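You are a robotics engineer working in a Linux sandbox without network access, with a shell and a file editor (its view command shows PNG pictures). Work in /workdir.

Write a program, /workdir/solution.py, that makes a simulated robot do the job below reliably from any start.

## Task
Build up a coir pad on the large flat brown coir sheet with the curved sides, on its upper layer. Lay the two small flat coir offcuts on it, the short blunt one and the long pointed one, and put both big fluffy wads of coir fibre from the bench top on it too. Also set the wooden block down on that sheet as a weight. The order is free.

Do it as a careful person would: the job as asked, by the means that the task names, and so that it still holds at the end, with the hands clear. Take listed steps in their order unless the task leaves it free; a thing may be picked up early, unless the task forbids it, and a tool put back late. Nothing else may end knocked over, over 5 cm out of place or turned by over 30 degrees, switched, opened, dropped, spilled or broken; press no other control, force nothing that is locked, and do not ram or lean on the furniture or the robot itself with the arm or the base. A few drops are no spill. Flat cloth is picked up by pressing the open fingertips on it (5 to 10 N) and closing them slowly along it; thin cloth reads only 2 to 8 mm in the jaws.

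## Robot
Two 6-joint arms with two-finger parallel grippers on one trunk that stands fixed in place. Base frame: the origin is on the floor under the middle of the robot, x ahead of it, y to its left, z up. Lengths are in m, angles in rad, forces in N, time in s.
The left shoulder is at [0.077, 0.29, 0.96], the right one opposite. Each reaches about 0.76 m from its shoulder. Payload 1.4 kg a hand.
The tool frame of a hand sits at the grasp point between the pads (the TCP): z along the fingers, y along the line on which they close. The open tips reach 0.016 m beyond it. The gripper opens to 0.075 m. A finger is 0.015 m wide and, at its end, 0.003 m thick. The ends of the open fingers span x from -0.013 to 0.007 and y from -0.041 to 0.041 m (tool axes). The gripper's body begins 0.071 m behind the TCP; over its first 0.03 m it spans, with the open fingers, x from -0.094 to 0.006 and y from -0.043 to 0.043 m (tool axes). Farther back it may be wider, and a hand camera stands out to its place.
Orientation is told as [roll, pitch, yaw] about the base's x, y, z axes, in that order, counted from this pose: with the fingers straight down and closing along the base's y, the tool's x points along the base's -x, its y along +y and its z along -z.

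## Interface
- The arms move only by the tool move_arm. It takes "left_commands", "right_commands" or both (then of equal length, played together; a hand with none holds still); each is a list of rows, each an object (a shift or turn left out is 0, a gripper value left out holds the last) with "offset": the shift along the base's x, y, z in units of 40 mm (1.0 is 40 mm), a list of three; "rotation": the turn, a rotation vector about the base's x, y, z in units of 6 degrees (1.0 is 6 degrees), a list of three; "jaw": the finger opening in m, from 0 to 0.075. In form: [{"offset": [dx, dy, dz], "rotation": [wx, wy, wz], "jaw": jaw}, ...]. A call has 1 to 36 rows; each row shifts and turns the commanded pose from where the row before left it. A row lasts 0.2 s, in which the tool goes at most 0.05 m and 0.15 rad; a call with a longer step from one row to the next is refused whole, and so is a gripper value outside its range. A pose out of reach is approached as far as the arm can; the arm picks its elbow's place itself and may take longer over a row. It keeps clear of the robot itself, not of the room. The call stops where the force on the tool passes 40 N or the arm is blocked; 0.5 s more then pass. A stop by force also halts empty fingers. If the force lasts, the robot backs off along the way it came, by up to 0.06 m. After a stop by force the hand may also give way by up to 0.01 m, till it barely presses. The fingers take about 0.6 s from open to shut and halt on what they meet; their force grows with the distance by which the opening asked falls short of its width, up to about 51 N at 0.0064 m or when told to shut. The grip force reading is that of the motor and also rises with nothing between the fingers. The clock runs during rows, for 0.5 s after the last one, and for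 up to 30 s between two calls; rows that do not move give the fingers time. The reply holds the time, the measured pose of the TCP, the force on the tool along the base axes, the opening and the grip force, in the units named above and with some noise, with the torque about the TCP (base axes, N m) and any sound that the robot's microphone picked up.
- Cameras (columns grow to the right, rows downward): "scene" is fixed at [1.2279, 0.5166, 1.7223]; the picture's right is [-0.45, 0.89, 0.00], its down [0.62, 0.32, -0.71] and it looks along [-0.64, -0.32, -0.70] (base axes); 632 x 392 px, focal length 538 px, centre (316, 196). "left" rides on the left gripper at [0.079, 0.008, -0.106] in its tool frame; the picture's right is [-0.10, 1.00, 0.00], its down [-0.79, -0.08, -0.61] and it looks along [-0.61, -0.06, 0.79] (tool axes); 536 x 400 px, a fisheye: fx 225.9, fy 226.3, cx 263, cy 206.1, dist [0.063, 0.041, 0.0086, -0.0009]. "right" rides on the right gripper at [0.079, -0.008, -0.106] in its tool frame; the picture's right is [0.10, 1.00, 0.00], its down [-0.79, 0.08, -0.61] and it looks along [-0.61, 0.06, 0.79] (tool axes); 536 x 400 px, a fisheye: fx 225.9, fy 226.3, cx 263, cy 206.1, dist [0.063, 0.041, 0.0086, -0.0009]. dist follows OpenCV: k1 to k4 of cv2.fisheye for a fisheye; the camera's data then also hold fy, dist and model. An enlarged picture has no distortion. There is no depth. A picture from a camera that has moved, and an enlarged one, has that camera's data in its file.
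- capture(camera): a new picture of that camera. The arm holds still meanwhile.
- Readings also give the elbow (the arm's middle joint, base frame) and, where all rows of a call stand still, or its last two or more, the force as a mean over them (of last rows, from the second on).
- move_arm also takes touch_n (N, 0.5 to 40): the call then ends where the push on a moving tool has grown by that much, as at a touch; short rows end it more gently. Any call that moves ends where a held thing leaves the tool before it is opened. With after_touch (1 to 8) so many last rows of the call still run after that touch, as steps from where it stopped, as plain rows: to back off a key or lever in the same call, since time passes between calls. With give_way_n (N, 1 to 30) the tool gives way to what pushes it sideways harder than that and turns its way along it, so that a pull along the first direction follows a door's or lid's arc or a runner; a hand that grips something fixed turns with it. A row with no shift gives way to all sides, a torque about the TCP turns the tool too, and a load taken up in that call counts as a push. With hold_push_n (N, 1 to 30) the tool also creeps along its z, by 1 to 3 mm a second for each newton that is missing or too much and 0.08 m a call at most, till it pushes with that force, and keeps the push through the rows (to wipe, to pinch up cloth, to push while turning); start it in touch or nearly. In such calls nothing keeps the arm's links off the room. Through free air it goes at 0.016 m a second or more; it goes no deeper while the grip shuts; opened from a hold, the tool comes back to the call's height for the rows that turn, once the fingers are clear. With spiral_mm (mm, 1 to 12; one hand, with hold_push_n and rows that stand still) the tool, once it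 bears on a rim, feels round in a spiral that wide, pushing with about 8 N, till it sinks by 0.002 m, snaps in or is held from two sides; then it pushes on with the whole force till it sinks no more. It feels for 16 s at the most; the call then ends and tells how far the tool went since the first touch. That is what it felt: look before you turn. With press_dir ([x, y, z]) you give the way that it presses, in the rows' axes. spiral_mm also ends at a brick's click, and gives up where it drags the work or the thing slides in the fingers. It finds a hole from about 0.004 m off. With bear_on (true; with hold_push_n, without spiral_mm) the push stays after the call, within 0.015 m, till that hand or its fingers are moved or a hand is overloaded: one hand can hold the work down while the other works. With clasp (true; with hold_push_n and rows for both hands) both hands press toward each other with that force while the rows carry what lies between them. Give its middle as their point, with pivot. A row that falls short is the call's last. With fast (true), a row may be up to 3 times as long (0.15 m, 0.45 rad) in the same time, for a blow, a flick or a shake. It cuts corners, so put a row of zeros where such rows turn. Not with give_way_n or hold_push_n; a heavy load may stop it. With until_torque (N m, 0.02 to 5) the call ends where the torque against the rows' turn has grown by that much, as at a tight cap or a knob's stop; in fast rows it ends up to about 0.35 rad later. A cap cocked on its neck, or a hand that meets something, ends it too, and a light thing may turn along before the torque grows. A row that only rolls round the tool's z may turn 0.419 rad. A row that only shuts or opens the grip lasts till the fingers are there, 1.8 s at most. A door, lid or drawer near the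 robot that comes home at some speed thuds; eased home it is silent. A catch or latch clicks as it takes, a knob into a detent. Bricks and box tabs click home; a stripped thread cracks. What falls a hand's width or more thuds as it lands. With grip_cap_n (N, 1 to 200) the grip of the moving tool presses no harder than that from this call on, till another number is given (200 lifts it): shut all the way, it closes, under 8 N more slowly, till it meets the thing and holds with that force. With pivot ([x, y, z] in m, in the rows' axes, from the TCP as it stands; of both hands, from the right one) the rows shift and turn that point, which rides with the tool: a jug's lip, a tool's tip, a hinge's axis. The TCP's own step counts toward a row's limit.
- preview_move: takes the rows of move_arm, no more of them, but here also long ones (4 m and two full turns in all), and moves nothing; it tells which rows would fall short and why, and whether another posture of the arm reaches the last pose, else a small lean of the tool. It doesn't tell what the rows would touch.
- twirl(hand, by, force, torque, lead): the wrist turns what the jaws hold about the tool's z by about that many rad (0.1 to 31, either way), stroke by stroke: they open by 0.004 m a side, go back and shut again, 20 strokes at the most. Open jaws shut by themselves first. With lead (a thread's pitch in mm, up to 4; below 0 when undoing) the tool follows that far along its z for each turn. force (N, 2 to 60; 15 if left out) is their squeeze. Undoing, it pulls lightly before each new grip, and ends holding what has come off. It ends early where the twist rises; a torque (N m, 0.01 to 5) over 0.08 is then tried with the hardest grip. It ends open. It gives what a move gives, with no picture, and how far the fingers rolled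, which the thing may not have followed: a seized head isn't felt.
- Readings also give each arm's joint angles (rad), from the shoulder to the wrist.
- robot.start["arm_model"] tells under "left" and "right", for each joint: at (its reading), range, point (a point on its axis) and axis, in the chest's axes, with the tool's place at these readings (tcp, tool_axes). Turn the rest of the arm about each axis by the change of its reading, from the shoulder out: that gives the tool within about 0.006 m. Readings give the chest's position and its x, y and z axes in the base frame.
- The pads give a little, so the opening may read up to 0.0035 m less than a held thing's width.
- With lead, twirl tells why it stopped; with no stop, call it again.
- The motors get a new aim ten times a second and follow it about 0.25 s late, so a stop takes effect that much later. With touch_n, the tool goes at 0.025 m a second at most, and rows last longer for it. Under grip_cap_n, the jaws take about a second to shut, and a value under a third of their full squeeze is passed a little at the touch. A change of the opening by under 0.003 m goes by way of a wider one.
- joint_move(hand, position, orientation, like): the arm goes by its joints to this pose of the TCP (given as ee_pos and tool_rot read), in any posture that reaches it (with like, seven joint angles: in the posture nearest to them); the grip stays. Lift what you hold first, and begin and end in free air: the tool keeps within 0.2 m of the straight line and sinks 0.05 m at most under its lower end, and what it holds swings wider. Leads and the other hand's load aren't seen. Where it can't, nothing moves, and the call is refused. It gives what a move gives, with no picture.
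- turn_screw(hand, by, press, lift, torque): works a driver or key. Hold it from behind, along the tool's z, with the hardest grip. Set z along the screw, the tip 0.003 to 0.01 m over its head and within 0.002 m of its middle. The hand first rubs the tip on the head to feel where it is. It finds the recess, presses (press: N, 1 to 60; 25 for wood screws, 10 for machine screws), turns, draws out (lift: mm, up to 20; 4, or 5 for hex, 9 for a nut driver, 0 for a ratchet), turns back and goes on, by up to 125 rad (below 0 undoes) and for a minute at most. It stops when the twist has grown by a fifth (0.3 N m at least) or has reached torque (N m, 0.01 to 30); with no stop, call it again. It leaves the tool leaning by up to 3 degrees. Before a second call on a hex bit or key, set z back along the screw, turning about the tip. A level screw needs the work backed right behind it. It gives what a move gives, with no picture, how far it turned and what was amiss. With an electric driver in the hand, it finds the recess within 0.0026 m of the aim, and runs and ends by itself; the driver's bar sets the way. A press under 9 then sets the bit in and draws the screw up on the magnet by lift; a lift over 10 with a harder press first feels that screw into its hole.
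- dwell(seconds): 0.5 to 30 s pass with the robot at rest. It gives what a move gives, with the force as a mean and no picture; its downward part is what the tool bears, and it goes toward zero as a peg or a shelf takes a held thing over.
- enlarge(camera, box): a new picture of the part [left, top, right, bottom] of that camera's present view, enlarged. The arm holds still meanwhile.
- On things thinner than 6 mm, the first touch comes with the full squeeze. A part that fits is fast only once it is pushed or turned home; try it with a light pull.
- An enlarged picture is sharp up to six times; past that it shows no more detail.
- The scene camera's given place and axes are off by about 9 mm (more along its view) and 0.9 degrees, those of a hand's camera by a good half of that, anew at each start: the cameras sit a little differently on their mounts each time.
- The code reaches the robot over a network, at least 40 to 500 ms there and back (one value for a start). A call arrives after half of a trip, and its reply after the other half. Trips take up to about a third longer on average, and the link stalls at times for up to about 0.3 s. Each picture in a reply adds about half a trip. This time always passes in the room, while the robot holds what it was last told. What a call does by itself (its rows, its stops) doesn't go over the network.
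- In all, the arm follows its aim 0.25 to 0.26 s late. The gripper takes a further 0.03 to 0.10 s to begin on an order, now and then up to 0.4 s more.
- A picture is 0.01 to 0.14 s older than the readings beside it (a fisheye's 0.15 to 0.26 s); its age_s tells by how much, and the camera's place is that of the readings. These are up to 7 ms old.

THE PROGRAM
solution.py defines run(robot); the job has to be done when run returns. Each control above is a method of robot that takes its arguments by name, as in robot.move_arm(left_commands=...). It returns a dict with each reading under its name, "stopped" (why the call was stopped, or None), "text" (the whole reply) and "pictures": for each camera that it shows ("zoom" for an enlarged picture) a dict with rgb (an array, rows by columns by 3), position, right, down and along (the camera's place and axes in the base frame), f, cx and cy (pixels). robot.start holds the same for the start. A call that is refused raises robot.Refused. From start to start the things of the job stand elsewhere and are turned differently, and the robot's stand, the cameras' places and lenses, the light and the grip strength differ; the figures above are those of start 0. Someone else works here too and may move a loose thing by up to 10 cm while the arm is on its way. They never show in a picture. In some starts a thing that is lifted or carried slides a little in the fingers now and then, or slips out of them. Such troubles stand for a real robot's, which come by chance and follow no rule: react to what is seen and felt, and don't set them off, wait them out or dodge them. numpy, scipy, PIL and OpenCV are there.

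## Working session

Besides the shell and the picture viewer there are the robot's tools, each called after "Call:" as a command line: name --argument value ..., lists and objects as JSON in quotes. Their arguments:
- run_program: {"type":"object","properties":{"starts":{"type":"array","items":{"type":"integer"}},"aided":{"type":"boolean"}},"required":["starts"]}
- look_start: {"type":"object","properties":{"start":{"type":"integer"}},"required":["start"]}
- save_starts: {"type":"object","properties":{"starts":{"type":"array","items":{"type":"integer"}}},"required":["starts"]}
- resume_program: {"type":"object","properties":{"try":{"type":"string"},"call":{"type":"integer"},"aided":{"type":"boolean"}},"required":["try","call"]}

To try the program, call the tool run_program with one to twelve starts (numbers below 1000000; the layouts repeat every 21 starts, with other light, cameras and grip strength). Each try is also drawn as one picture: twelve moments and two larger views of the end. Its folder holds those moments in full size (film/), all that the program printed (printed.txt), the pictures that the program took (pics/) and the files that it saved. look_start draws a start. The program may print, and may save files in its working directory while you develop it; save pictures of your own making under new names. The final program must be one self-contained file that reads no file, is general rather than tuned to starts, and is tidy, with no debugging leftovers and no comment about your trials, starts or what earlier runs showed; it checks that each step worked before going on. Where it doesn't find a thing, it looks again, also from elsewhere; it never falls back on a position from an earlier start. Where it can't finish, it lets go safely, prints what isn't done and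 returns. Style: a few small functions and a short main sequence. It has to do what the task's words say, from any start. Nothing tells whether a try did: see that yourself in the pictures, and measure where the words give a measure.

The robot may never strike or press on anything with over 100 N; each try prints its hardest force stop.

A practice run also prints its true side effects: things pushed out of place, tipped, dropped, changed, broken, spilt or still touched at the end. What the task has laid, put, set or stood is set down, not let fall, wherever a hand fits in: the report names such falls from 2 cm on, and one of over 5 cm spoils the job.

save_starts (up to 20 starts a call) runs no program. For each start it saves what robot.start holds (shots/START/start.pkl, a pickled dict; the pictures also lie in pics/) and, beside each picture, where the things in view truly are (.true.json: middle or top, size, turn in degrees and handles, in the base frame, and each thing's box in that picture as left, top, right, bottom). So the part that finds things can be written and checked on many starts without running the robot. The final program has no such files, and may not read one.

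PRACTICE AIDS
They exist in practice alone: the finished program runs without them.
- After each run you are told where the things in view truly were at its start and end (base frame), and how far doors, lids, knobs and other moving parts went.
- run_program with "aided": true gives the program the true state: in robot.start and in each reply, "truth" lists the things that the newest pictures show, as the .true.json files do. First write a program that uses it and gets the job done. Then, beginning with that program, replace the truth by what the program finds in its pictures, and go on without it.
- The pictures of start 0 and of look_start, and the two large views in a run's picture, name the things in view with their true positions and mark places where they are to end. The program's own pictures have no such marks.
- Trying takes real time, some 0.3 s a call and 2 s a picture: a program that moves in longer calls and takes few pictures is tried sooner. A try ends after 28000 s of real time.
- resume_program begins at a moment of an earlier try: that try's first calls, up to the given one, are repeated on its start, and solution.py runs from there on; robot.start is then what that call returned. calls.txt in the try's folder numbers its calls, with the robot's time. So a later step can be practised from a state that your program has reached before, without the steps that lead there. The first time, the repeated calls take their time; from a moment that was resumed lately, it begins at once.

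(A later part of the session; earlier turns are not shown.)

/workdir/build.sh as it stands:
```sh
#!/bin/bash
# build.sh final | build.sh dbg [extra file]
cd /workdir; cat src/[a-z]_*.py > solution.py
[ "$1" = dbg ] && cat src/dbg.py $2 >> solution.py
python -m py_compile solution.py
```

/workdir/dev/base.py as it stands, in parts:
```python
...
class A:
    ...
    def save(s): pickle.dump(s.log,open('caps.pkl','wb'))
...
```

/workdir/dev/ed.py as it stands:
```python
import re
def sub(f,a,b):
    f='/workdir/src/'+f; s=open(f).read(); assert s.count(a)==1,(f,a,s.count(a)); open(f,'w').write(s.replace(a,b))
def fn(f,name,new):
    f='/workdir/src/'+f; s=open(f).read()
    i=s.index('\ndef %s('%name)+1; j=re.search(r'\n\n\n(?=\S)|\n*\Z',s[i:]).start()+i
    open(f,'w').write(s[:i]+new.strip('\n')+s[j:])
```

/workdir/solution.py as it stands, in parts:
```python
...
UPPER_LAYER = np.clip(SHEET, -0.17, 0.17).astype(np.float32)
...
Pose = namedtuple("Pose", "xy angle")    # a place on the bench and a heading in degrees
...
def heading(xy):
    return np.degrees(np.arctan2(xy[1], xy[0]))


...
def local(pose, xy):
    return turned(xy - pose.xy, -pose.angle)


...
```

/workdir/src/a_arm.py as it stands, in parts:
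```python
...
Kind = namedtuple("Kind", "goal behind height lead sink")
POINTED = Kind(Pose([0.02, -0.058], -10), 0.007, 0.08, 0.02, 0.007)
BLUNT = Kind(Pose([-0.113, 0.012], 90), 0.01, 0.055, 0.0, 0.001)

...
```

Call:
run_program --starts '[223,224,225,226,227,228,230,231,232,233,234,235]'

```text
start 223: the program ran to its end; ended at 345 s after 219 calls; force stops 0; side effects: none; picture: runs/054_start223/film.png
truly, at the start (base frame, m): narrow coir offcut middle [0.43, -0.35, 0.751], its own corners [[0.388, -0.346, 0.751], [0.4, -0.377, 0.751], [0.468, -0.353, 0.751], [0.464, -0.326, 0.751]], 100% lying open; pale coir ply middle [0.465, -0.129, 0.752], its own corners [[0.296, -0.065, 0.752], [0.299, -0.164, 0.752], [0.632, -0.226, 0.752], [0.637, -0.043, 0.752]], 100% lying open; pointed coir offcut middle [0.317, -0.282, 0.751], its own corners [[0.239, -0.284, 0.751], [0.239, -0.29, 0.751], [0.397, -0.283, 0.751], [0.392, -0.254, 0.751]], 100% lying open; coir wad middle [0.433, 0.063, 0.77]; coir wad middle [0.601, 0.082, 0.763]; wooden pressing block middle [0.486, 0.295, 0.77], turned -170.0 degrees; long coir sheet middle [0.475, -0.129, 0.751], its own corners [[0.276, -0.064, 0.751], [0.278, -0.164, 0.751], [0.672, -0.226, 0.751], [0.679, -0.046, 0.751]], 100% lying open
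truly, at the end (base frame, m): narrow coir offcut middle [0.351, -0.133, 0.759], its own corners [[0.334, -0.169, 0.757], [0.368, -0.167, 0.754], [0.365, -0.101, 0.753], [0.338, -0.098, 0.754]], 100% lying open; pale coir ply middle [0.464, -0.132, 0.752], its own corners [[0.294, -0.072, 0.752], [0.298, -0.171, 0.752], [0.632, -0.227, 0.752], [0.635, -0.043, 0.752]], 100% lying open; pointed coir offcut middle [0.449, -0.182, 0.758], its own corners [[0.38, -0.152, 0.756], [0.377, -0.157, 0.756], [0.516, -0.215, 0.755], [0.524, -0.186, 0.755]], 100% lying open; coir wad middle [0.385, -0.11, 0.78]; coir wad middle [0.588, -0.14, 0.765]; wooden pressing block middle [0.476, -0.116, 0.772], turned 111.0 degrees; stapler arm middle [0.395, 0.498, 0.788], turned to -0.0 degrees (shut 0.0, open 5.0); black stapler middle [0.395, 0.5, 0.77], turned -82.0 degrees; plywood glue board middle [0.57, 0.485, 0.754], turned -90.0 degrees; wooden stirring stick middle [0.56, 0.585, 0.753], turned 2.0 degrees; long coir sheet middle [0.474, -0.132, 0.751], its own corners [[0.274, -0.071, 0.751], [0.277, -0.171, 0.751], [0.672, -0.226, 0.751], [0.676, -0.046, 0.751]], 100% lying open; kitchen scale middle [0.48, 0.71, 0.759], turned 90.0 degrees
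truly, parts that move: stapler arm turns from 0 (shut) to 5 (open) degrees: -0 at the start, -0 to -0 on the way, -0 at the end

start 224: the program ran to its end; ended at 340 s after 210 calls; force stops 0; side effects: none; picture: runs/054_start224/film.png
truly, at the start (base frame, m): narrow coir offcut middle [0.38, -0.25, 0.751], its own corners [[0.338, -0.246, 0.751], [0.35, -0.277, 0.751], [0.418, -0.253, 0.751], [0.414, -0.226, 0.751]], 100% lying open; pale coir ply middle [0.415, -0.029, 0.752], its own corners [[0.246, 0.035, 0.752], [0.249, -0.064, 0.752], [0.582, -0.126, 0.752], [0.587, 0.057, 0.752]], 100% lying open; pointed coir offcut middle [0.267, -0.182, 0.751], its own corners [[0.189, -0.184, 0.751], [0.189, -0.19, 0.751], [0.347, -0.183, 0.751], [0.342, -0.154, 0.751]], 100% lying open; coir wad middle [0.383, 0.163, 0.77]; coir wad middle [0.551, 0.182, 0.763]; wooden pressing block middle [0.44, 0.368, 0.77], turned 14.0 degrees; long coir sheet middle [0.425, -0.029, 0.751], its own corners [[0.226, 0.036, 0.751], [0.228, -0.064, 0.751], [0.622, -0.126, 0.751], [0.629, 0.054, 0.751]], 100% lying open; stapler arm middle [0.345, 0.598, 0.788], turned to -0.0 degrees (shut 0.0, open 5.0)
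truly, at the end (base frame, m): narrow coir offcut middle [0.305, -0.028, 0.757], its own corners [[0.297, -0.067, 0.755], [0.329, -0.058, 0.755], [0.312, 0.007, 0.755], [0.285, 0.005, 0.756]], 100% lying open; pale coir ply middle [0.421, -0.032, 0.752], its own corners [[0.252, 0.03, 0.752], [0.255, -0.068, 0.752], [0.588, -0.128, 0.752], [0.593, 0.055, 0.752]], 100% lying open; pointed coir offcut middle [0.407, -0.082, 0.758], its own corners [[0.334, -0.062, 0.755], [0.332, -0.067, 0.755], [0.477, -0.105, 0.755], [0.48, -0.075, 0.755]], 100% lying open; coir wad middle [0.353, -0.009, 0.772]; coir wad middle [0.529, -0.044, 0.765]; wooden pressing block middle [0.441, -0.01, 0.772], turned -80.0 degrees; stapler arm middle [0.345, 0.598, 0.788], turned to -0.0 degrees (shut 0.0, open 5.0); black stapler middle [0.345, 0.6, 0.77], turned -82.0 degrees; plywood glue board middle [0.52, 0.585, 0.754], turned -90.0 degrees; wooden stirring stick middle [0.51, 0.685, 0.753], turned 2.0 degrees
truly, parts that move: stapler arm turns from 0 (shut) to 5 (open) degrees: -0 at the start, -0 to -0 on the way, -0 at the end

start 225: the program ran to its end; ended at 430 s after 223 calls; force stops 0; side effects: none; picture: runs/054_start225/film.png
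truly, at the start (base frame, m): narrow coir offcut middle [0.38, -0.3, 0.751], its own corners [[0.338, -0.296, 0.751], [0.35, -0.327, 0.751], [0.418, -0.303, 0.751], [0.414, -0.276, 0.751]], 100% lying open; pale coir ply middle [0.415, -0.079, 0.752], its own corners [[0.246, -0.015, 0.752], [0.249, -0.114, 0.752], [0.582, -0.176, 0.752], [0.587, 0.007, 0.752]], 100% lying open; pointed coir offcut middle [0.267, -0.232, 0.751], its own corners [[0.189, -0.234, 0.751], [0.189, -0.24, 0.751], [0.347, -0.233, 0.751], [0.342, -0.204, 0.751]], 100% lying open; coir wad middle [0.383, 0.113, 0.77]; coir wad middle [0.551, 0.132, 0.763]; wooden pressing block middle [0.591, 0.273, 0.77], turned 85.0 degrees; long coir sheet middle [0.425, -0.079, 0.751], its own corners [[0.226, -0.014, 0.751], [0.228, -0.114, 0.751], [0.622, -0.176, 0.751], [0.629, 0.004, 0.751]], 100% lying open; stapler arm middle [0.345, 0.548, 0.788], turned to -0.0 degrees (shut 0.0, open 5.0)
truly, at the end (base frame, m): narrow coir offcut middle [0.286, -0.07, 0.757], its own corners [[0.277, -0.109, 0.756], [0.309, -0.101, 0.755], [0.294, -0.035, 0.754], [0.266, -0.037, 0.756]], 100% lying open; pale coir ply middle [0.408, -0.082, 0.752], its own corners [[0.24, -0.018, 0.752], [0.242, -0.117, 0.752], [0.575, -0.18, 0.752], [0.581, 0.004, 0.752]], 100% lying open; pointed coir offcut middle [0.4, -0.127, 0.757], its own corners [[0.334, -0.089, 0.753], [0.33, -0.093, 0.754], [0.462, -0.169, 0.766], [0.474, -0.141, 0.766]], 100% lying open; coir wad middle [0.333, -0.061, 0.776]; coir wad middle [0.513, -0.092, 0.765]; wooden pressing block middle [0.427, -0.069, 0.773], turned -81.0 degrees; stapler arm middle [0.345, 0.548, 0.788], turned to -0.0 degrees (shut 0.0, open 5.0); black stapler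 middle [0.345, 0.55, 0.77], turned -82.0 degrees; plywood glue board middle [0.52, 0.535, 0.754], turned -90.0 degrees; wooden stirring stick middle [0.51, 0.635, 0.753], turned 2.0 degrees; long coir sheet middle [0.418, -0.082, 0.751], its own corners [[0.22, -0.017, 0.751], [0.221, -0.117, 0.751], [0.615, -0.18, 0.751], [0.622, 0.0, 0.751]], 100% lying open
truly, parts that move: stapler arm turns from 0 (shut) to 5 (open) degrees: -0 at the start, -0 to -0 on the way, -0 at the end

start 226: the program ran to its end; ended at 366 s after 232 calls; force stops 0; side effects: none; picture: runs/054_start226/film.png
truly, at the start (base frame, m): narrow coir offcut middle [0.38, -0.3, 0.751], its own corners [[0.338, -0.296, 0.751], [0.35, -0.327, 0.751], [0.418, -0.303, 0.751], [0.414, -0.276, 0.751]], 100% lying open; pale coir ply middle [0.415, -0.079, 0.752], its own corners [[0.246, -0.015, 0.752], [0.249, -0.114, 0.752], [0.582, -0.176, 0.752], [0.587, 0.007, 0.752]], 100% lying open; pointed coir offcut middle [0.267, -0.232, 0.751], its own corners [[0.189, -0.234, 0.751], [0.189, -0.24, 0.751], [0.347, -0.233, 0.751], [0.342, -0.204, 0.751]], 100% lying open; coir wad middle [0.383, 0.113, 0.77]; coir wad middle [0.551, 0.132, 0.763]; wooden pressing block middle [0.466, 0.346, 0.77], turned -60.0 degrees; long coir sheet middle [0.425, -0.079, 0.751], its own corners [[0.226, -0.014, 0.751], [0.228, -0.114, 0.751], [0.622, -0.176, 0.751], [0.629, 0.004, 0.751]], 100% lying open; sponge middle [0.7, -0.117, 0.766]; stapler arm middle [0.345, 0.548, 0.788], turned to -0.0 degrees (shut 0.0, open 5.0); black stapler middle [0.345, 0.55, 0.77], turned -82.0 degrees; plywood glue board middle [0.52, 0.535, 0.754], turned -90.0 degrees
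truly, at the end (base frame, m): narrow coir offcut middle [0.285, -0.071, 0.757], its own corners [[0.28, -0.11, 0.755], [0.311, -0.098, 0.755], [0.289, -0.035, 0.754], [0.262, -0.04, 0.755]], 100% lying open; pale coir ply middle [0.409, -0.083, 0.752], its own corners [[0.24, -0.021, 0.752], [0.244, -0.12, 0.752], [0.577, -0.178, 0.752], [0.581, 0.005, 0.752]], 100% lying open; pointed coir offcut middle [0.402, -0.127, 0.757], its own corners [[0.332, -0.098, 0.753], [0.329, -0.102, 0.754], [0.468, -0.161, 0.768], [0.476, -0.132, 0.769]], 100% lying open; coir wad middle [0.335, -0.059, 0.774]; coir wad middle [0.531, -0.095, 0.765]; wooden pressing block middle [0.437, -0.076, 0.773], turned -80.0 degrees; stapler arm middle [0.345, 0.548, 0.788], turned to -0.0 degrees (shut 0.0, open 5.0); black stapler middle [0.345, 0.55, 0.77], turned -82.0 degrees; plywood glue board middle [0.52, 0.535, 0.754], turned -90.0 degrees; wooden stirring stick middle [0.51, 0.635, 0.753], turned 2.0 degrees; long coir sheet middle [0.42, -0.083, 0.751], its own corners [[0.22, -0.021, 0.751], [0.223, -0.121, 0.751], [0.617, -0.178, 0.751], [0.622, 0.003, 0.751]], 100% lying open; kitchen scale middle [0.43, 0.76, 0.759], turned 90.0 degrees
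truly, parts that move: stapler arm turns from 0 (shut) to 5 (open) degrees: -0 at the start, -0 to -0 on the way, -0 at the end

start 227: the program ran to its end; ended at 364 s after 226 calls; force stops 0; side effects: none; picture: runs/054_start227/film.png
truly, at the start (base frame, m): narrow coir offcut middle [0.38, -0.3, 0.751], its own corners [[0.338, -0.295, 0.751], [0.35, -0.327, 0.751], [0.418, -0.303, 0.751], [0.414, -0.276, 0.751]], 100% lying open; pale coir ply middle [0.415, -0.079, 0.752], its own corners [[0.246, -0.015, 0.752], [0.249, -0.114, 0.752], [0.582, -0.176, 0.752], [0.587, 0.007, 0.752]], 100% lying open; pointed coir offcut middle [0.267, -0.232, 0.751], its own corners [[0.189, -0.234, 0.751], [0.189, -0.24, 0.751], [0.347, -0.233, 0.751], [0.342, -0.204, 0.751]], 100% lying open; coir wad middle [0.383, 0.113, 0.77]; coir wad middle [0.551, 0.132, 0.763]; wooden pressing block middle [0.534, 0.305, 0.77], turned -136.0 degrees; long coir sheet middle [0.425, -0.079, 0.751], its own corners [[0.226, -0.014, 0.751], [0.228, -0.114, 0.751], [0.622, -0.176, 0.751], [0.629, 0.004, 0.751]], 100% lying open
truly, at the end (base frame, m): narrow coir offcut middle [0.299, -0.076, 0.757], its own corners [[0.287, -0.114, 0.756], [0.32, -0.108, 0.756], [0.31, -0.041, 0.755], [0.282, -0.041, 0.756]], 100% lying open; pale coir ply middle [0.413, -0.084, 0.752], its own corners [[0.243, -0.023, 0.752], [0.247, -0.122, 0.752], [0.581, -0.178, 0.752], [0.584, 0.006, 0.752]], 100% lying open; pointed coir offcut middle [0.4, -0.13, 0.758], its own corners [[0.331, -0.103, 0.757], [0.328, -0.107, 0.757], [0.467, -0.161, 0.755], [0.475, -0.133, 0.756]], 100% lying open; coir wad middle [0.341, -0.06, 0.775]; coir wad middle [0.533, -0.089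, 0.765]; wooden pressing block middle [0.435, -0.065, 0.772], turned 102.0 degrees; stapler arm middle [0.345, 0.548, 0.788], turned to -0.0 degrees (shut 0.0, open 5.0); black stapler middle [0.345, 0.55, 0.77], turned -82.0 degrees; plywood glue board middle [0.52, 0.535, 0.754], turned -90.0 degrees; wooden stirring stick middle [0.51, 0.635, 0.753], turned 2.0 degrees; long coir sheet middle [0.423, -0.083, 0.751], its own corners [[0.223, -0.022, 0.751], [0.226, -0.123, 0.751], [0.621, -0.177, 0.751], [0.625, 0.003, 0.751]], 100% lying open; kitchen scale middle [0.43, 0.76, 0.759], turned 90.0 degrees
truly, parts that move: stapler arm turns from 0 (shut) to 5 (open) degrees: -0 at the start, -0 to -0 on the way, -0 at the end

start 228: the program ran to its end; ended at 381 s after 217 calls; force stops 0; side effects: none; picture: runs/054_start228/film.png
truly, at the start (base frame, m): narrow coir offcut middle [0.43, -0.25, 0.751], its own corners [[0.388, -0.246, 0.751], [0.4, -0.277, 0.751], [0.468, -0.253, 0.751], [0.464, -0.226, 0.751]], 100% lying open; pale coir ply middle [0.465, -0.029, 0.752], its own corners [[0.296, 0.035, 0.752], [0.299, -0.064, 0.752], [0.632, -0.126, 0.752], [0.637, 0.057, 0.752]], 100% lying open; pointed coir offcut middle [0.317, -0.182, 0.751], its own corners [[0.239, -0.184, 0.751], [0.239, -0.19, 0.751], [0.397, -0.183, 0.751], [0.392, -0.154, 0.751]], 100% lying open; coir wad middle [0.433, 0.163, 0.77]; coir wad middle [0.601, 0.182, 0.763]; wooden pressing block middle [0.449, 0.395, 0.77], turned -57.0 degrees; long coir sheet middle [0.475, -0.029, 0.751], its own corners [[0.276, 0.036, 0.751], [0.278, -0.064, 0.751], [0.672, -0.126, 0.751], [0.679, 0.054, 0.751]], 100% lying open
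truly, at the end (base frame, m): narrow coir offcut middle [0.349, -0.049, 0.757], its own corners [[0.333, -0.085, 0.754], [0.366, -0.082, 0.754], [0.363, -0.017, 0.755], [0.336, -0.013, 0.756]], 100% lying open; pale coir ply middle [0.469, -0.041, 0.752], its own corners [[0.296, 0.01, 0.752], [0.306, -0.088, 0.752], [0.643, -0.126, 0.752], [0.635, 0.057, 0.752]], 100% lying open; pointed coir offcut middle [0.464, -0.087, 0.757], its own corners [[0.388, -0.099, 0.764], [0.388, -0.105, 0.765], [0.541, -0.077, 0.754], [0.532, -0.049, 0.754]], 100% lying open; coir wad middle [0.401, -0.033, 0.772]; coir wad middle [0.6, -0.035, 0.765]; wooden pressing block middle [0.503, -0.031, 0.774], turned -76.0 degrees; stapler arm middle [0.395, 0.598, 0.788], turned to -0.0 degrees (shut 0.0, open 5.0); black stapler middle [0.395, 0.6, 0.77], turned -82.0 degrees; plywood glue board middle [0.57, 0.585, 0.754], turned -90.0 degrees
truly, parts that move: stapler arm turns from 0 (shut) to 5 (open) degrees: -0 at the start, -0 to -0 on the way, -0 at the end

start 230: the program ran to its end; ended at 343 s after 211 calls; force stops 0; side effects: none; picture: runs/054_start230/film.png
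truly, at the start (base frame, m): narrow coir offcut middle [0.38, -0.3, 0.751], its own corners [[0.338, -0.296, 0.751], [0.35, -0.327, 0.751], [0.418, -0.303, 0.751], [0.414, -0.276, 0.751]], 100% lying open; pale coir ply middle [0.415, -0.079, 0.752], its own corners [[0.246, -0.015, 0.752], [0.249, -0.114, 0.752], [0.582, -0.176, 0.752], [0.587, 0.007, 0.752]], 100% lying open; pointed coir offcut middle [0.267, -0.232, 0.751], its own corners [[0.189, -0.234, 0.751], [0.189, -0.24, 0.751], [0.347, -0.233, 0.751], [0.342, -0.204, 0.751]], 100% lying open; coir wad middle [0.383, 0.113, 0.77]; coir wad middle [0.551, 0.132, 0.763]; wooden pressing block middle [0.382, 0.316, 0.77], turned -8.0 degrees; long coir sheet middle [0.425, -0.079, 0.751], its own corners [[0.226, -0.014, 0.751], [0.228, -0.114, 0.751], [0.622, -0.176, 0.751], [0.629, 0.004, 0.751]], 100% lying open; sponge middle [0.748, -0.195, 0.766]
truly, at the end (base frame, m): narrow coir offcut middle [0.296, -0.083, 0.757], its own corners [[0.279, -0.118, 0.757], [0.313, -0.117, 0.755], [0.311, -0.05, 0.754], [0.284, -0.046, 0.756]], 100% lying open; pale coir ply middle [0.412, -0.083, 0.752], its own corners [[0.242, -0.025, 0.752], [0.247, -0.123, 0.752], [0.582, -0.176, 0.752], [0.582, 0.008, 0.752]], 100% lying open; pointed coir offcut middle [0.4, -0.134, 0.758], its own corners [[0.33, -0.11, 0.759], [0.327, -0.115, 0.759], [0.469, -0.161, 0.755], [0.474, -0.132, 0.754]], 100% lying open; coir wad middle [0.337, -0.059, 0.777]; coir wad middle [0.53, -0.09, 0.765]; wooden pressing block middle [0.43, -0.067, 0.772], turned -79.0 degrees; stapler arm middle [0.345, 0.548, 0.788], turned to -0.0 degrees (shut 0.0, open 5.0); black stapler middle [0.345, 0.55, 0.77], turned -82.0 degrees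; plywood glue board middle [0.52, 0.535, 0.754], turned -90.0 degrees; wooden stirring stick middle [0.51, 0.635, 0.753], turned 2.0 degrees; long coir sheet middle [0.422, -0.083, 0.751], its own corners [[0.222, -0.024, 0.751], [0.226, -0.124, 0.751], [0.622, -0.175, 0.751], [0.623, 0.006, 0.751]], 100% lying open; kitchen scale middle [0.43, 0.76, 0.759], turned 90.0 degrees
truly, parts that move: stapler arm turns from 0 (shut) to 5 (open) degrees: -0 at the start, -0 to -0 on the way, -0 at the end

start 231: the program ran to its end; ended at 398 s after 241 calls; force stops 0; side effects: none; picture: runs/054_start231/film.png
truly, at the start (base frame, m): narrow coir offcut middle [0.48, -0.25, 0.751], its own corners [[0.438, -0.245, 0.751], [0.45, -0.277, 0.751], [0.518, -0.253, 0.751], [0.514, -0.226, 0.751]], 100% lying open; pale coir ply middle [0.515, -0.029, 0.752], its own corners [[0.346, 0.035, 0.752], [0.349, -0.064, 0.752], [0.682, -0.126, 0.752], [0.687, 0.057, 0.752]], 100% lying open; pointed coir offcut middle [0.367, -0.182, 0.751], its own corners [[0.289, -0.184, 0.751], [0.289, -0.19, 0.751], [0.447, -0.183, 0.751], [0.442, -0.154, 0.751]], 100% lying open; coir wad middle [0.483, 0.163, 0.77]; coir wad middle [0.651, 0.182, 0.763]; wooden pressing block middle [0.641, 0.409, 0.77], turned -167.0 degrees; long coir sheet middle [0.525, -0.029, 0.751], its own corners [[0.326, 0.036, 0.751], [0.328, -0.064, 0.751], [0.722, -0.126, 0.751], [0.729, 0.054, 0.751]], 100% lying open
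truly, at the end (base frame, m): narrow coir offcut middle [0.396, -0.049, 0.762], its own corners [[0.382, -0.077, 0.752], [0.415, -0.073, 0.754], [0.407, -0.023, 0.753], [0.38, -0.021, 0.753]], 87% lying open; pale coir ply middle [0.52, -0.035, 0.752], its own corners [[0.35, 0.024, 0.752], [0.355, -0.075, 0.752], [0.689, -0.129, 0.752], [0.69, 0.055, 0.752]], 100% lying open; pointed coir offcut middle [0.52, -0.073, 0.755], its own corners [[0.449, -0.043, 0.753], [0.446, -0.047, 0.753], [0.59, -0.109, 0.758], [0.599, -0.08, 0.757]], 100% lying open; coir wad middle [0.445, -0.009, 0.773]; coir wad middle [0.649, -0.037, 0.765]; wooden pressing block middle [0.553, -0.025, 0.773], turned 102.0 degrees; stapler arm middle [0.445, 0.598, 0.788], turned to -0.0 degrees (shut 0.0, open 5.0); black stapler middle [0.445, 0.6, 0.77], turned -82.0 degrees; plywood glue board middle [0.62, 0.585, 0.754], turned -90.0 degrees
truly, parts that move: stapler arm turns from 0 (shut) to 5 (open) degrees: -0 at the start, -0 to -0 on the way, -0 at the end

start 232: the program ran to its end; ended at 395 s after 237 calls; force stops 0; side effects: none; picture: runs/054_start232/film.png
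truly, at the start (base frame, m): narrow coir offcut middle [0.43, -0.3, 0.751], its own corners [[0.388, -0.296, 0.751], [0.4, -0.327, 0.751], [0.468, -0.303, 0.751], [0.464, -0.276, 0.751]], 100% lying open; pale coir ply middle [0.465, -0.079, 0.752], its own corners [[0.296, -0.015, 0.752], [0.299, -0.114, 0.752], [0.632, -0.176, 0.752], [0.637, 0.007, 0.752]], 100% lying open; pointed coir offcut middle [0.317, -0.232, 0.751], its own corners [[0.239, -0.234, 0.751], [0.239, -0.24, 0.751], [0.397, -0.233, 0.751], [0.392, -0.204, 0.751]], 100% lying open; coir wad middle [0.433, 0.113, 0.77]; coir wad middle [0.601, 0.132, 0.763]; wooden pressing block middle [0.53, 0.337, 0.77], turned 116.0 degrees; long coir sheet middle [0.475, -0.079, 0.751], its own corners [[0.276, -0.014, 0.751], [0.278, -0.114, 0.751], [0.672, -0.176, 0.751], [0.679, 0.004, 0.751]], 100% lying open; stapler arm middle [0.395, 0.548, 0.788], turned to -0.0 degrees (shut 0.0, open 5.0); black stapler middle [0.395, 0.55, 0.77], turned -82.0 degrees
truly, at the end (base frame, m): narrow coir offcut middle [0.347, -0.085, 0.757], its own corners [[0.338, -0.124, 0.756], [0.37, -0.116, 0.755], [0.356, -0.051, 0.755], [0.329, -0.052, 0.756]], 100% lying open; pale coir ply middle [0.47, -0.087, 0.752], its own corners [[0.299, -0.032, 0.752], [0.306, -0.13, 0.752], [0.642, -0.177, 0.752], [0.639, 0.007, 0.752]], 100% lying open; pointed coir offcut middle [0.457, -0.131, 0.76], its own corners [[0.385, -0.108, 0.766], [0.383, -0.113, 0.767], [0.525, -0.159, 0.767], [0.529, -0.13, 0.77]], 100% lying open; coir wad middle [0.389, -0.057, 0.778]; coir wad middle [0.591, -0.093, 0.765]; wooden pressing block middle [0.492, -0.075, 0.773], turned 102.0 degrees; stapler arm middle [0.395, 0.548,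 0.788], turned to -0.0 degrees (shut 0.0, open 5.0); black stapler middle [0.395, 0.55, 0.77], turned -82.0 degrees; plywood glue board middle [0.57, 0.535, 0.754], turned -90.0 degrees; wooden stirring stick middle [0.56, 0.635, 0.753], turned 2.0 degrees; long coir sheet middle [0.481, -0.087, 0.751], its own corners [[0.279, -0.032, 0.751], [0.285, -0.132, 0.751], [0.682, -0.175, 0.751], [0.68, 0.006, 0.751]], 100% lying open
truly, parts that move: stapler arm turns from 0 (shut) to 5 (open) degrees: -0 at the start, -0 to -0 on the way, -0 at the end

start 233: the program ran to its end; ended at 357 s after 217 calls; force stops 0; side effects: none; picture: runs/054_start233/film.png
truly, at the start (base frame, m): narrow coir offcut middle [0.38, -0.25, 0.751], its own corners [[0.338, -0.246, 0.751], [0.35, -0.277, 0.751], [0.418, -0.253, 0.751], [0.414, -0.226, 0.751]], 100% lying open; pale coir ply middle [0.415, -0.029, 0.752], its own corners [[0.246, 0.035, 0.752], [0.249, -0.064, 0.752], [0.582, -0.126, 0.752], [0.587, 0.057, 0.752]], 100% lying open; pointed coir offcut middle [0.267, -0.182, 0.751], its own corners [[0.189, -0.184, 0.751], [0.189, -0.19, 0.751], [0.347, -0.183, 0.751], [0.342, -0.154, 0.751]], 100% lying open; coir wad middle [0.383, 0.163, 0.77]; coir wad middle [0.551, 0.182, 0.763]; wooden pressing block middle [0.453, 0.349, 0.77], turned 103.0 degrees; long coir sheet middle [0.425, -0.029, 0.751], its own corners [[0.226, 0.036, 0.751], [0.228, -0.064, 0.751], [0.622, -0.126, 0.751], [0.629, 0.054, 0.751]], 100% lying open; stapler arm middle [0.345, 0.598, 0.788], turned to -0.0 degrees (shut 0.0, open 5.0)
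truly, at the end (base frame, m): narrow coir offcut middle [0.289, -0.045, 0.76], its own corners [[0.275, -0.079, 0.752], [0.308, -0.074, 0.755], [0.303, -0.017, 0.753], [0.276, -0.011, 0.755]], 94% lying open; pale coir ply middle [0.417, -0.034, 0.752], its own corners [[0.246, 0.025, 0.752], [0.251, -0.074, 0.752], [0.586, -0.127, 0.752], [0.587, 0.057, 0.752]], 100% lying open; pointed coir offcut middle [0.408, -0.086, 0.76], its own corners [[0.342, -0.058, 0.753], [0.339, -0.063, 0.753], [0.467, -0.113, 0.753], [0.473, -0.084, 0.756]], 100% lying open; coir wad middle [0.338, -0.009, 0.772]; coir wad middle [0.536, -0.042, 0.765]; wooden pressing block middle [0.44, -0.022, 0.772], turned 102.0 degrees; stapler arm middle [0.345, 0.598, 0.788], turned to -0.0 degrees (shut 0.0, open 5.0); black stapler middle [0.345, 0.6, 0.77], turned -82.0 degrees; plywood glue board middle [0.52, 0.585, 0.754], turned -90.0 degrees; wooden stirring stick middle [0.51, 0.685, 0.753], turned 2.0 degrees
truly, parts that move: stapler arm turns from 0 (shut) to 5 (open) degrees: -0 at the start, -0 to -0 on the way, -0 at the end

start 234: the program ran to its end; ended at 447 s after 221 calls; force stops 0; side effects: none; picture: runs/054_start234/film.png
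truly, at the start (base frame, m): narrow coir offcut middle [0.43, -0.3, 0.751], its own corners [[0.388, -0.296, 0.751], [0.4, -0.327, 0.751], [0.468, -0.303, 0.751], [0.464, -0.276, 0.751]], 100% lying open; pale coir ply middle [0.465, -0.079, 0.752], its own corners [[0.296, -0.015, 0.752], [0.299, -0.114, 0.752], [0.632, -0.176, 0.752], [0.637, 0.007, 0.752]], 100% lying open; pointed coir offcut middle [0.317, -0.232, 0.751], its own corners [[0.239, -0.234, 0.751], [0.239, -0.24, 0.751], [0.397, -0.233, 0.751], [0.392, -0.204, 0.751]], 100% lying open; coir wad middle [0.433, 0.113, 0.77]; coir wad middle [0.601, 0.132, 0.763]; wooden pressing block middle [0.632, 0.28, 0.77], turned 106.0 degrees; long coir sheet middle [0.475, -0.079, 0.751], its own corners [[0.276, -0.014, 0.751], [0.278, -0.114, 0.751], [0.672, -0.176, 0.751], [0.679, 0.004, 0.751]], 100% lying open
truly, at the end (base frame, m): narrow coir offcut middle [0.342, -0.076, 0.758], its own corners [[0.324, -0.111, 0.754], [0.358, -0.11, 0.754], [0.357, -0.044, 0.753], [0.33, -0.04, 0.754]], 100% lying open; pale coir ply middle [0.455, -0.084, 0.752], its own corners [[0.286, -0.022, 0.752], [0.29, -0.121, 0.752], [0.624, -0.179, 0.752], [0.627, 0.005, 0.752]], 100% lying open; pointed coir offcut middle [0.444, -0.128, 0.758], its own corners [[0.371, -0.105, 0.762], [0.369, -0.11, 0.764], [0.516, -0.155, 0.761], [0.521, -0.126, 0.761]], 100% lying open; coir wad middle [0.386, -0.056, 0.776]; coir wad middle [0.582, -0.089, 0.765]; wooden pressing block middle [0.479, -0.071, 0.773], turned 99.0 degrees; stapler arm middle [0.395, 0.548, 0.788], turned to -0.0 degrees (shut 0.0, open 5.0); black stapler middle [0.395, 0.55, 0.77], turned -82.0 degrees; plywood glue board middle [0.57, 0.535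, 0.754], turned -90.0 degrees; long coir sheet middle [0.466, -0.084, 0.751], its own corners [[0.266, -0.022, 0.751], [0.269, -0.122, 0.751], [0.664, -0.179, 0.751], [0.668, 0.002, 0.751]], 100% lying open; wooden stirring stick middle [0.56, 0.635, 0.753], turned 2.0 degrees
truly, parts that move: stapler arm turns from 0 (shut) to 5 (open) degrees: -0 at the start, -0 to -0 on the way, -0 at the end

start 235: the program ran to its end; ended at 455 s after 244 calls; force stops 0; side effects: none; picture: runs/054_start235/film.png
truly, at the start (base frame, m): narrow coir offcut middle [0.38, -0.25, 0.751], its own corners [[0.338, -0.246, 0.751], [0.35, -0.277, 0.751], [0.418, -0.253, 0.751], [0.414, -0.226, 0.751]], 100% lying open; pale coir ply middle [0.415, -0.029, 0.752], its own corners [[0.246, 0.035, 0.752], [0.249, -0.064, 0.752], [0.582, -0.126, 0.752], [0.587, 0.057, 0.752]], 100% lying open; pointed coir offcut middle [0.267, -0.182, 0.751], its own corners [[0.189, -0.184, 0.751], [0.189, -0.19, 0.751], [0.347, -0.183, 0.751], [0.342, -0.154, 0.751]], 100% lying open; coir wad middle [0.383, 0.163, 0.77]; coir wad middle [0.551, 0.182, 0.763]; wooden pressing block middle [0.405, 0.329, 0.77], turned -95.0 degrees; long coir sheet middle [0.425, -0.029, 0.751], its own corners [[0.226, 0.036, 0.751], [0.228, -0.064, 0.751], [0.622, -0.126, 0.751], [0.629, 0.054, 0.751]], 100% lying open; stapler arm middle [0.345, 0.598, 0.788], turned to -0.0 degrees (shut 0.0, open 5.0); black stapler middle [0.345, 0.6, 0.77], turned -82.0 degrees
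truly, at the end (base frame, m): narrow coir offcut middle [0.309, -0.034, 0.755], its own corners [[0.308, 0.008, 0.753], [0.279, -0.009, 0.756], [0.309, -0.071, 0.753], [0.336, -0.064, 0.753]], 100% lying open; pale coir ply middle [0.415, -0.03, 0.752], its own corners [[0.246, 0.034, 0.752], [0.249, -0.065, 0.752], [0.582, -0.126, 0.752], [0.587, 0.057, 0.752]], 100% lying open; pointed coir offcut middle [0.404, -0.076, 0.758], its own corners [[0.337, -0.043, 0.756], [0.334, -0.048, 0.756], [0.469, -0.112, 0.756], [0.477, -0.083, 0.755]], 100% lying open; coir wad middle [0.343, -0.003, 0.775]; coir wad middle [0.53, -0.037, 0.765]; wooden pressing block middle [0.437, -0.012, 0.772], turned 100.0 degrees; stapler arm middle [0.345, 0.598, 0.788], turned to -0.0 degrees (shut 0.0, open 5.0); black stapler middle [0.345, 0.6, 0.77], turned -82.0 degrees; plywood glue board middle [0.52, 0.585, 0.754], turned -90.0 degrees; wooden stirring stick middle [0.51, 0.685, 0.753], turned 2.0 degrees
truly, parts that move: stapler arm turns from 0 (shut) to 5 (open) degrees: -0 at the start, -0 to -0 on the way, -0 at the end
```

```bash
cd /workdir; wc -c runs/054_*/printed.txt; ls runs/054_start233/film; cat > /tmp/mg.py <<'EOF'
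import sys; sys.path.insert(0,'/workdir')
from solution import *
D={223:([.464,-.132],[[.294,-.072],[.298,-.171],[.632,-.227],[.635,-.043]],[[.334,-.169],[.368,-.167],[.365,-.101],[.338,-.098]],[[.38,-.152],[.377,-.157],[.516,-.215],[.524,-.186]]),
224:([.421,-.032],[[.252,.03],[.255,-.068],[.588,-.128],[.593,.055]],[[.297,-.067],[.329,-.058],[.312,.007],[.285,.005]],[[.334,-.062],[.332,-.067],[.477,-.105],[.48,-.075]]),
225:([.408,-.082],[[.24,-.018],[.242,-.117],[.575,-.18],[.581,.004]],[[.277,-.109],[.309,-.101],[.294,-.035],[.266,-.037]],[[.334,-.089],[.33,-.093],[.462,-.169],[.474,-.141]]),
226:([.409,-.083],[[.24,-.021],[.244,-.12],[.577,-.178],[.581,.005]],[[.28,-.11],[.311,-.098],[.289,-.035],[.262,-.04]],[[.332,-.098],[.329,-.102],[.468,-.161],[.476,-.132]]),
227:([.413,-.084],[[.243,-.023],[.247,-.122],[.581,-.178],[.584,.006]],[[.287,-.114],[.32,-.108],[.31,-.041],[.282,-.041]],[[.331,-.103],[.328,-.107],[.467,-.161],[.475,-.133]]),
228:([.469,-.041],[[.296,.01],[.306,-.088],[.643,-.126],[.635,.057]],[[.333,-.085],[.366,-.082],[.363,-.017],[.336,-.013]],[[.388,-.099],[.388,-.105],[.541,-.077],[.532,-.049]]),
230:([.412,-.083],[[.242,-.025],[.247,-.123],[.582,-.176],[.582,.008]],[[.279,-.118],[.313,-.117],[.311,-.05],[.284,-.046]],[[.33,-.11],[.327,-.115],[.469,-.161],[.474,-.132]]),
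231:([.52,-.035],[[.35,.024],[.355,-.075],[.689,-.129],[.69,.055]],[[.382,-.077],[.415,-.073],[.407,-.023],[.38,-.021]],[[.449,-.043],[.446,-.047],[.59,-.109],[.599,-.08]]),
232:([.47,-.087],[[.299,-.032],[.306,-.13],[.642,-.177],[.639,.007]],[[.338,-.124],[.37,-.116],[.356,-.051],[.329,-.052]],[[.385,-.108],[.383,-.113],[.525,-.159],[.529,-.13]]),
233:([.417,-.034],[[.246,.025],[.251,-.074],[.586,-.127],[.587,.057]],[[.275,-.079],[.308,-.074],[.303,-.017],[.276,-.011]],[[.342,-.058],[.339,-.063],[.467,-.113],[.473,-.084]]),
234:([.455,-.084],[[.286,-.022],[.29,-.121],[.624,-.179],[.627,.005]],[[.324,-.111],[.358,-.11],[.357,-.044],[.33,-.04]],[[.371,-.105],[.369,-.11],[.516,-.155],[.521,-.126]]),
235:([.415,-.03],[[.246,.034],[.249,-.065],[.582,-.126],[.587,.057]],[[.308,.008],[.279,-.009],[.309,-.071],[.336,-.064]],[[.337,-.043],[.334,-.048],[.469,-.112],[.477,-.083]])}
for k,(m,c,n,p) in D.items():
    c=np.array(c); s=Pose(np.array(m),heading(c[2]+c[3]-c[0]-c[1])+3.4); out=[]
    for q in (n,p):
        q=local(s,np.array(q)); u,v=np.meshgrid(np.linspace(0,1,30),np.linspace(0,1,30)); u,v=u.reshape(-1,1),v.reshape(-1,1)
        P=(1-u)*(1-v)*q[0]+u*(1-v)*q[1]+u*v*q[2]+(1-u)*v*q[3]
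        d=np.array([cv2.pointPolygonTest(UPPER_LAYER*1000,tuple(map(float,x*1000)),True) for x in P]); out.append('mid %s min %.0f mm, %.0f%% on'%(np.round(q.mean(0)*1000),d.min(),100*(d>0).mean()))
    print(k,*out,sep=' | ')
EOF
python /tmp/mg.py; python - <<'EOF'
from PIL import Image, ImageDraw
import glob
ds=sorted(glob.glob('/workdir/runs/054_*'))
o=Image.new('RGB',(4*480,3*300))
for i,d in enumerate(ds):
    f=sorted(glob.glob(d+'/pics/*_left.png'))[-1]
    m=Image.open(f).crop((90,0,442,220)).resize((480,300),Image.BICUBIC); ImageDraw.Draw(m).text((5,5),d[-3:],fill='red'); o.paste(m,((i%4)*480,(i//4)*300))
o.save('/tmp/ends.png')
EOF
```

```text
0 runs/054_start223/printed.txt
0 runs/054_start224/printed.txt
0 runs/054_start225/printed.txt
0 runs/054_start226/printed.txt
0 runs/054_start227/printed.txt
0 runs/054_start228/printed.txt
0 runs/054_start230/printed.txt
0 runs/054_start231/printed.txt
0 runs/054_start232/printed.txt
0 runs/054_start233/printed.txt
0 runs/054_start234/printed.txt
0 runs/054_start235/printed.txt
0 total
00_0s.png
01_14s.png
02_35s.png
03_55s.png
04_83s.png
05_102s.png
06_128s.png
07_163s.png
08_203s.png
09_240s.png
10_306s.png
11_357s.png
223 | mid [-113.    0.] min 1 mm, 100% on | mid [-16. -45.] min 20 mm, 100% on
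224 | mid [-115.    5.] min 1 mm, 100% on | mid [-16. -45.] min 20 mm, 100% on
225 | mid [-122.   11.] min 8 mm, 100% on | mid [ -8. -41.] min 18 mm, 100% on
226 | mid [-123.   14.] min 10 mm, 100% on | mid [ -8. -40.] min 27 mm, 100% on
227 | mid [-113.   10.] min 7 mm, 100% on | mid [-14. -42.] min 27 mm, 100% on
228 | mid [-120.    0.] min 1 mm, 100% on | mid [-10. -41.] min 4 mm, 100% on
230 | mid [-115.    4.] min 4 mm, 100% on | mid [-13. -46.] min 25 mm, 100% on
231 | mid [-124.  -10.] min -4 mm, 96% on | mid [  0. -35.] min 30 mm, 100% on
232 | mid [-122.    7.] min 4 mm, 100% on | mid [-16. -40.] min 30 mm, 100% on
233 | mid [-127.   -8.] min -6 mm, 93% on | mid [-13. -45.] min 24 mm, 100% on
234 | mid [-113.    9.] min 10 mm, 100% on | mid [-11. -40.] min 29 mm, 100% on
235 | mid [-107.   -4.] min 4 mm, 100% on | mid [-11. -41.] min 23 mm, 100% on
```

View /tmp/ends.png

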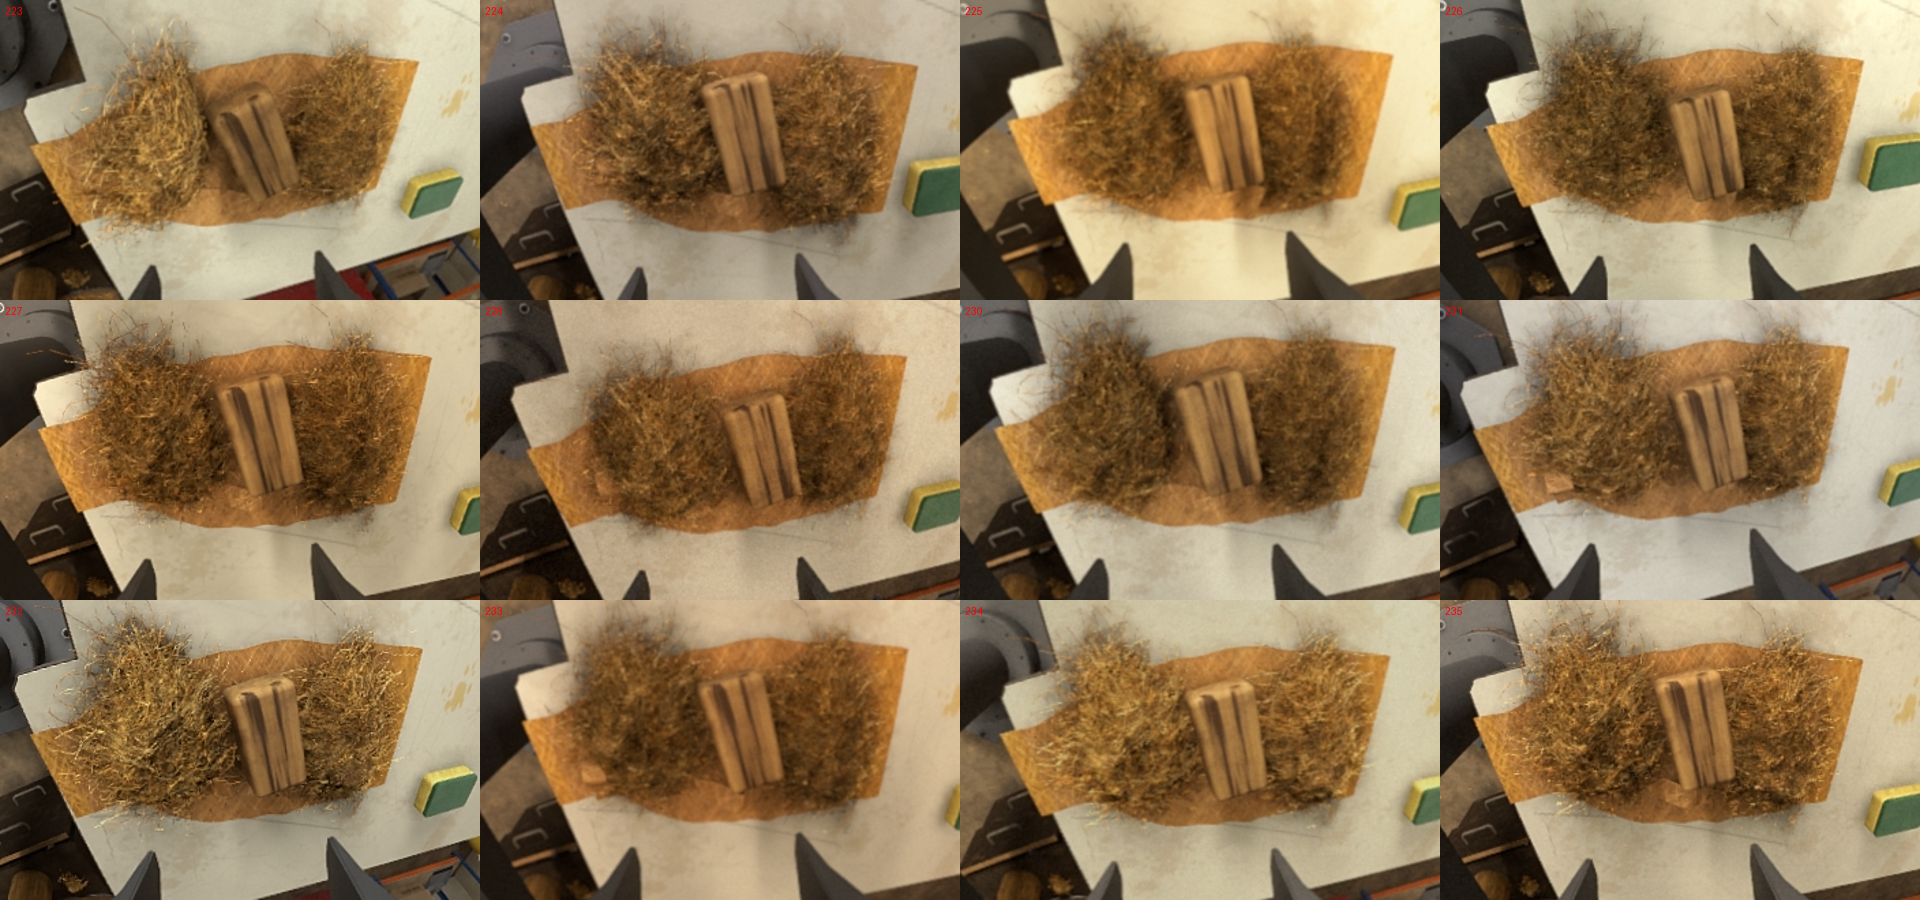

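```bash
cd /workdir/dev; python - <<'EOF'
from ed import *
sub('a_arm.py','BLUNT = Kind(Pose([-0.113, 0.012], 90)','BLUNT = Kind(Pose([-0.11, 0.023], 90)')
EOF
cd ..; ./build.sh final; cp solution.py dev/final_v4.py; for d in runs/054_*; do echo "$d right $(ls $d/pics/*_right.png | wc -l) left $(ls $d/pics/*_left.png | wc -l)"; done
```

```text
runs/054_start223 right 15 left 20
runs/054_start224 right 15 left 20
runs/054_start225 right 15 left 20
runs/054_start226 right 15 left 24
runs/054_start227 right 15 left 20
runs/054_start228 right 15 left 20
runs/054_start230 right 15 left 20
runs/054_start231 right 15 left 24
runs/054_start232 right 15 left 24
runs/054_start233 right 15 left 20
runs/054_start234 right 15 left 20
runs/054_start235 right 18 left 20
```

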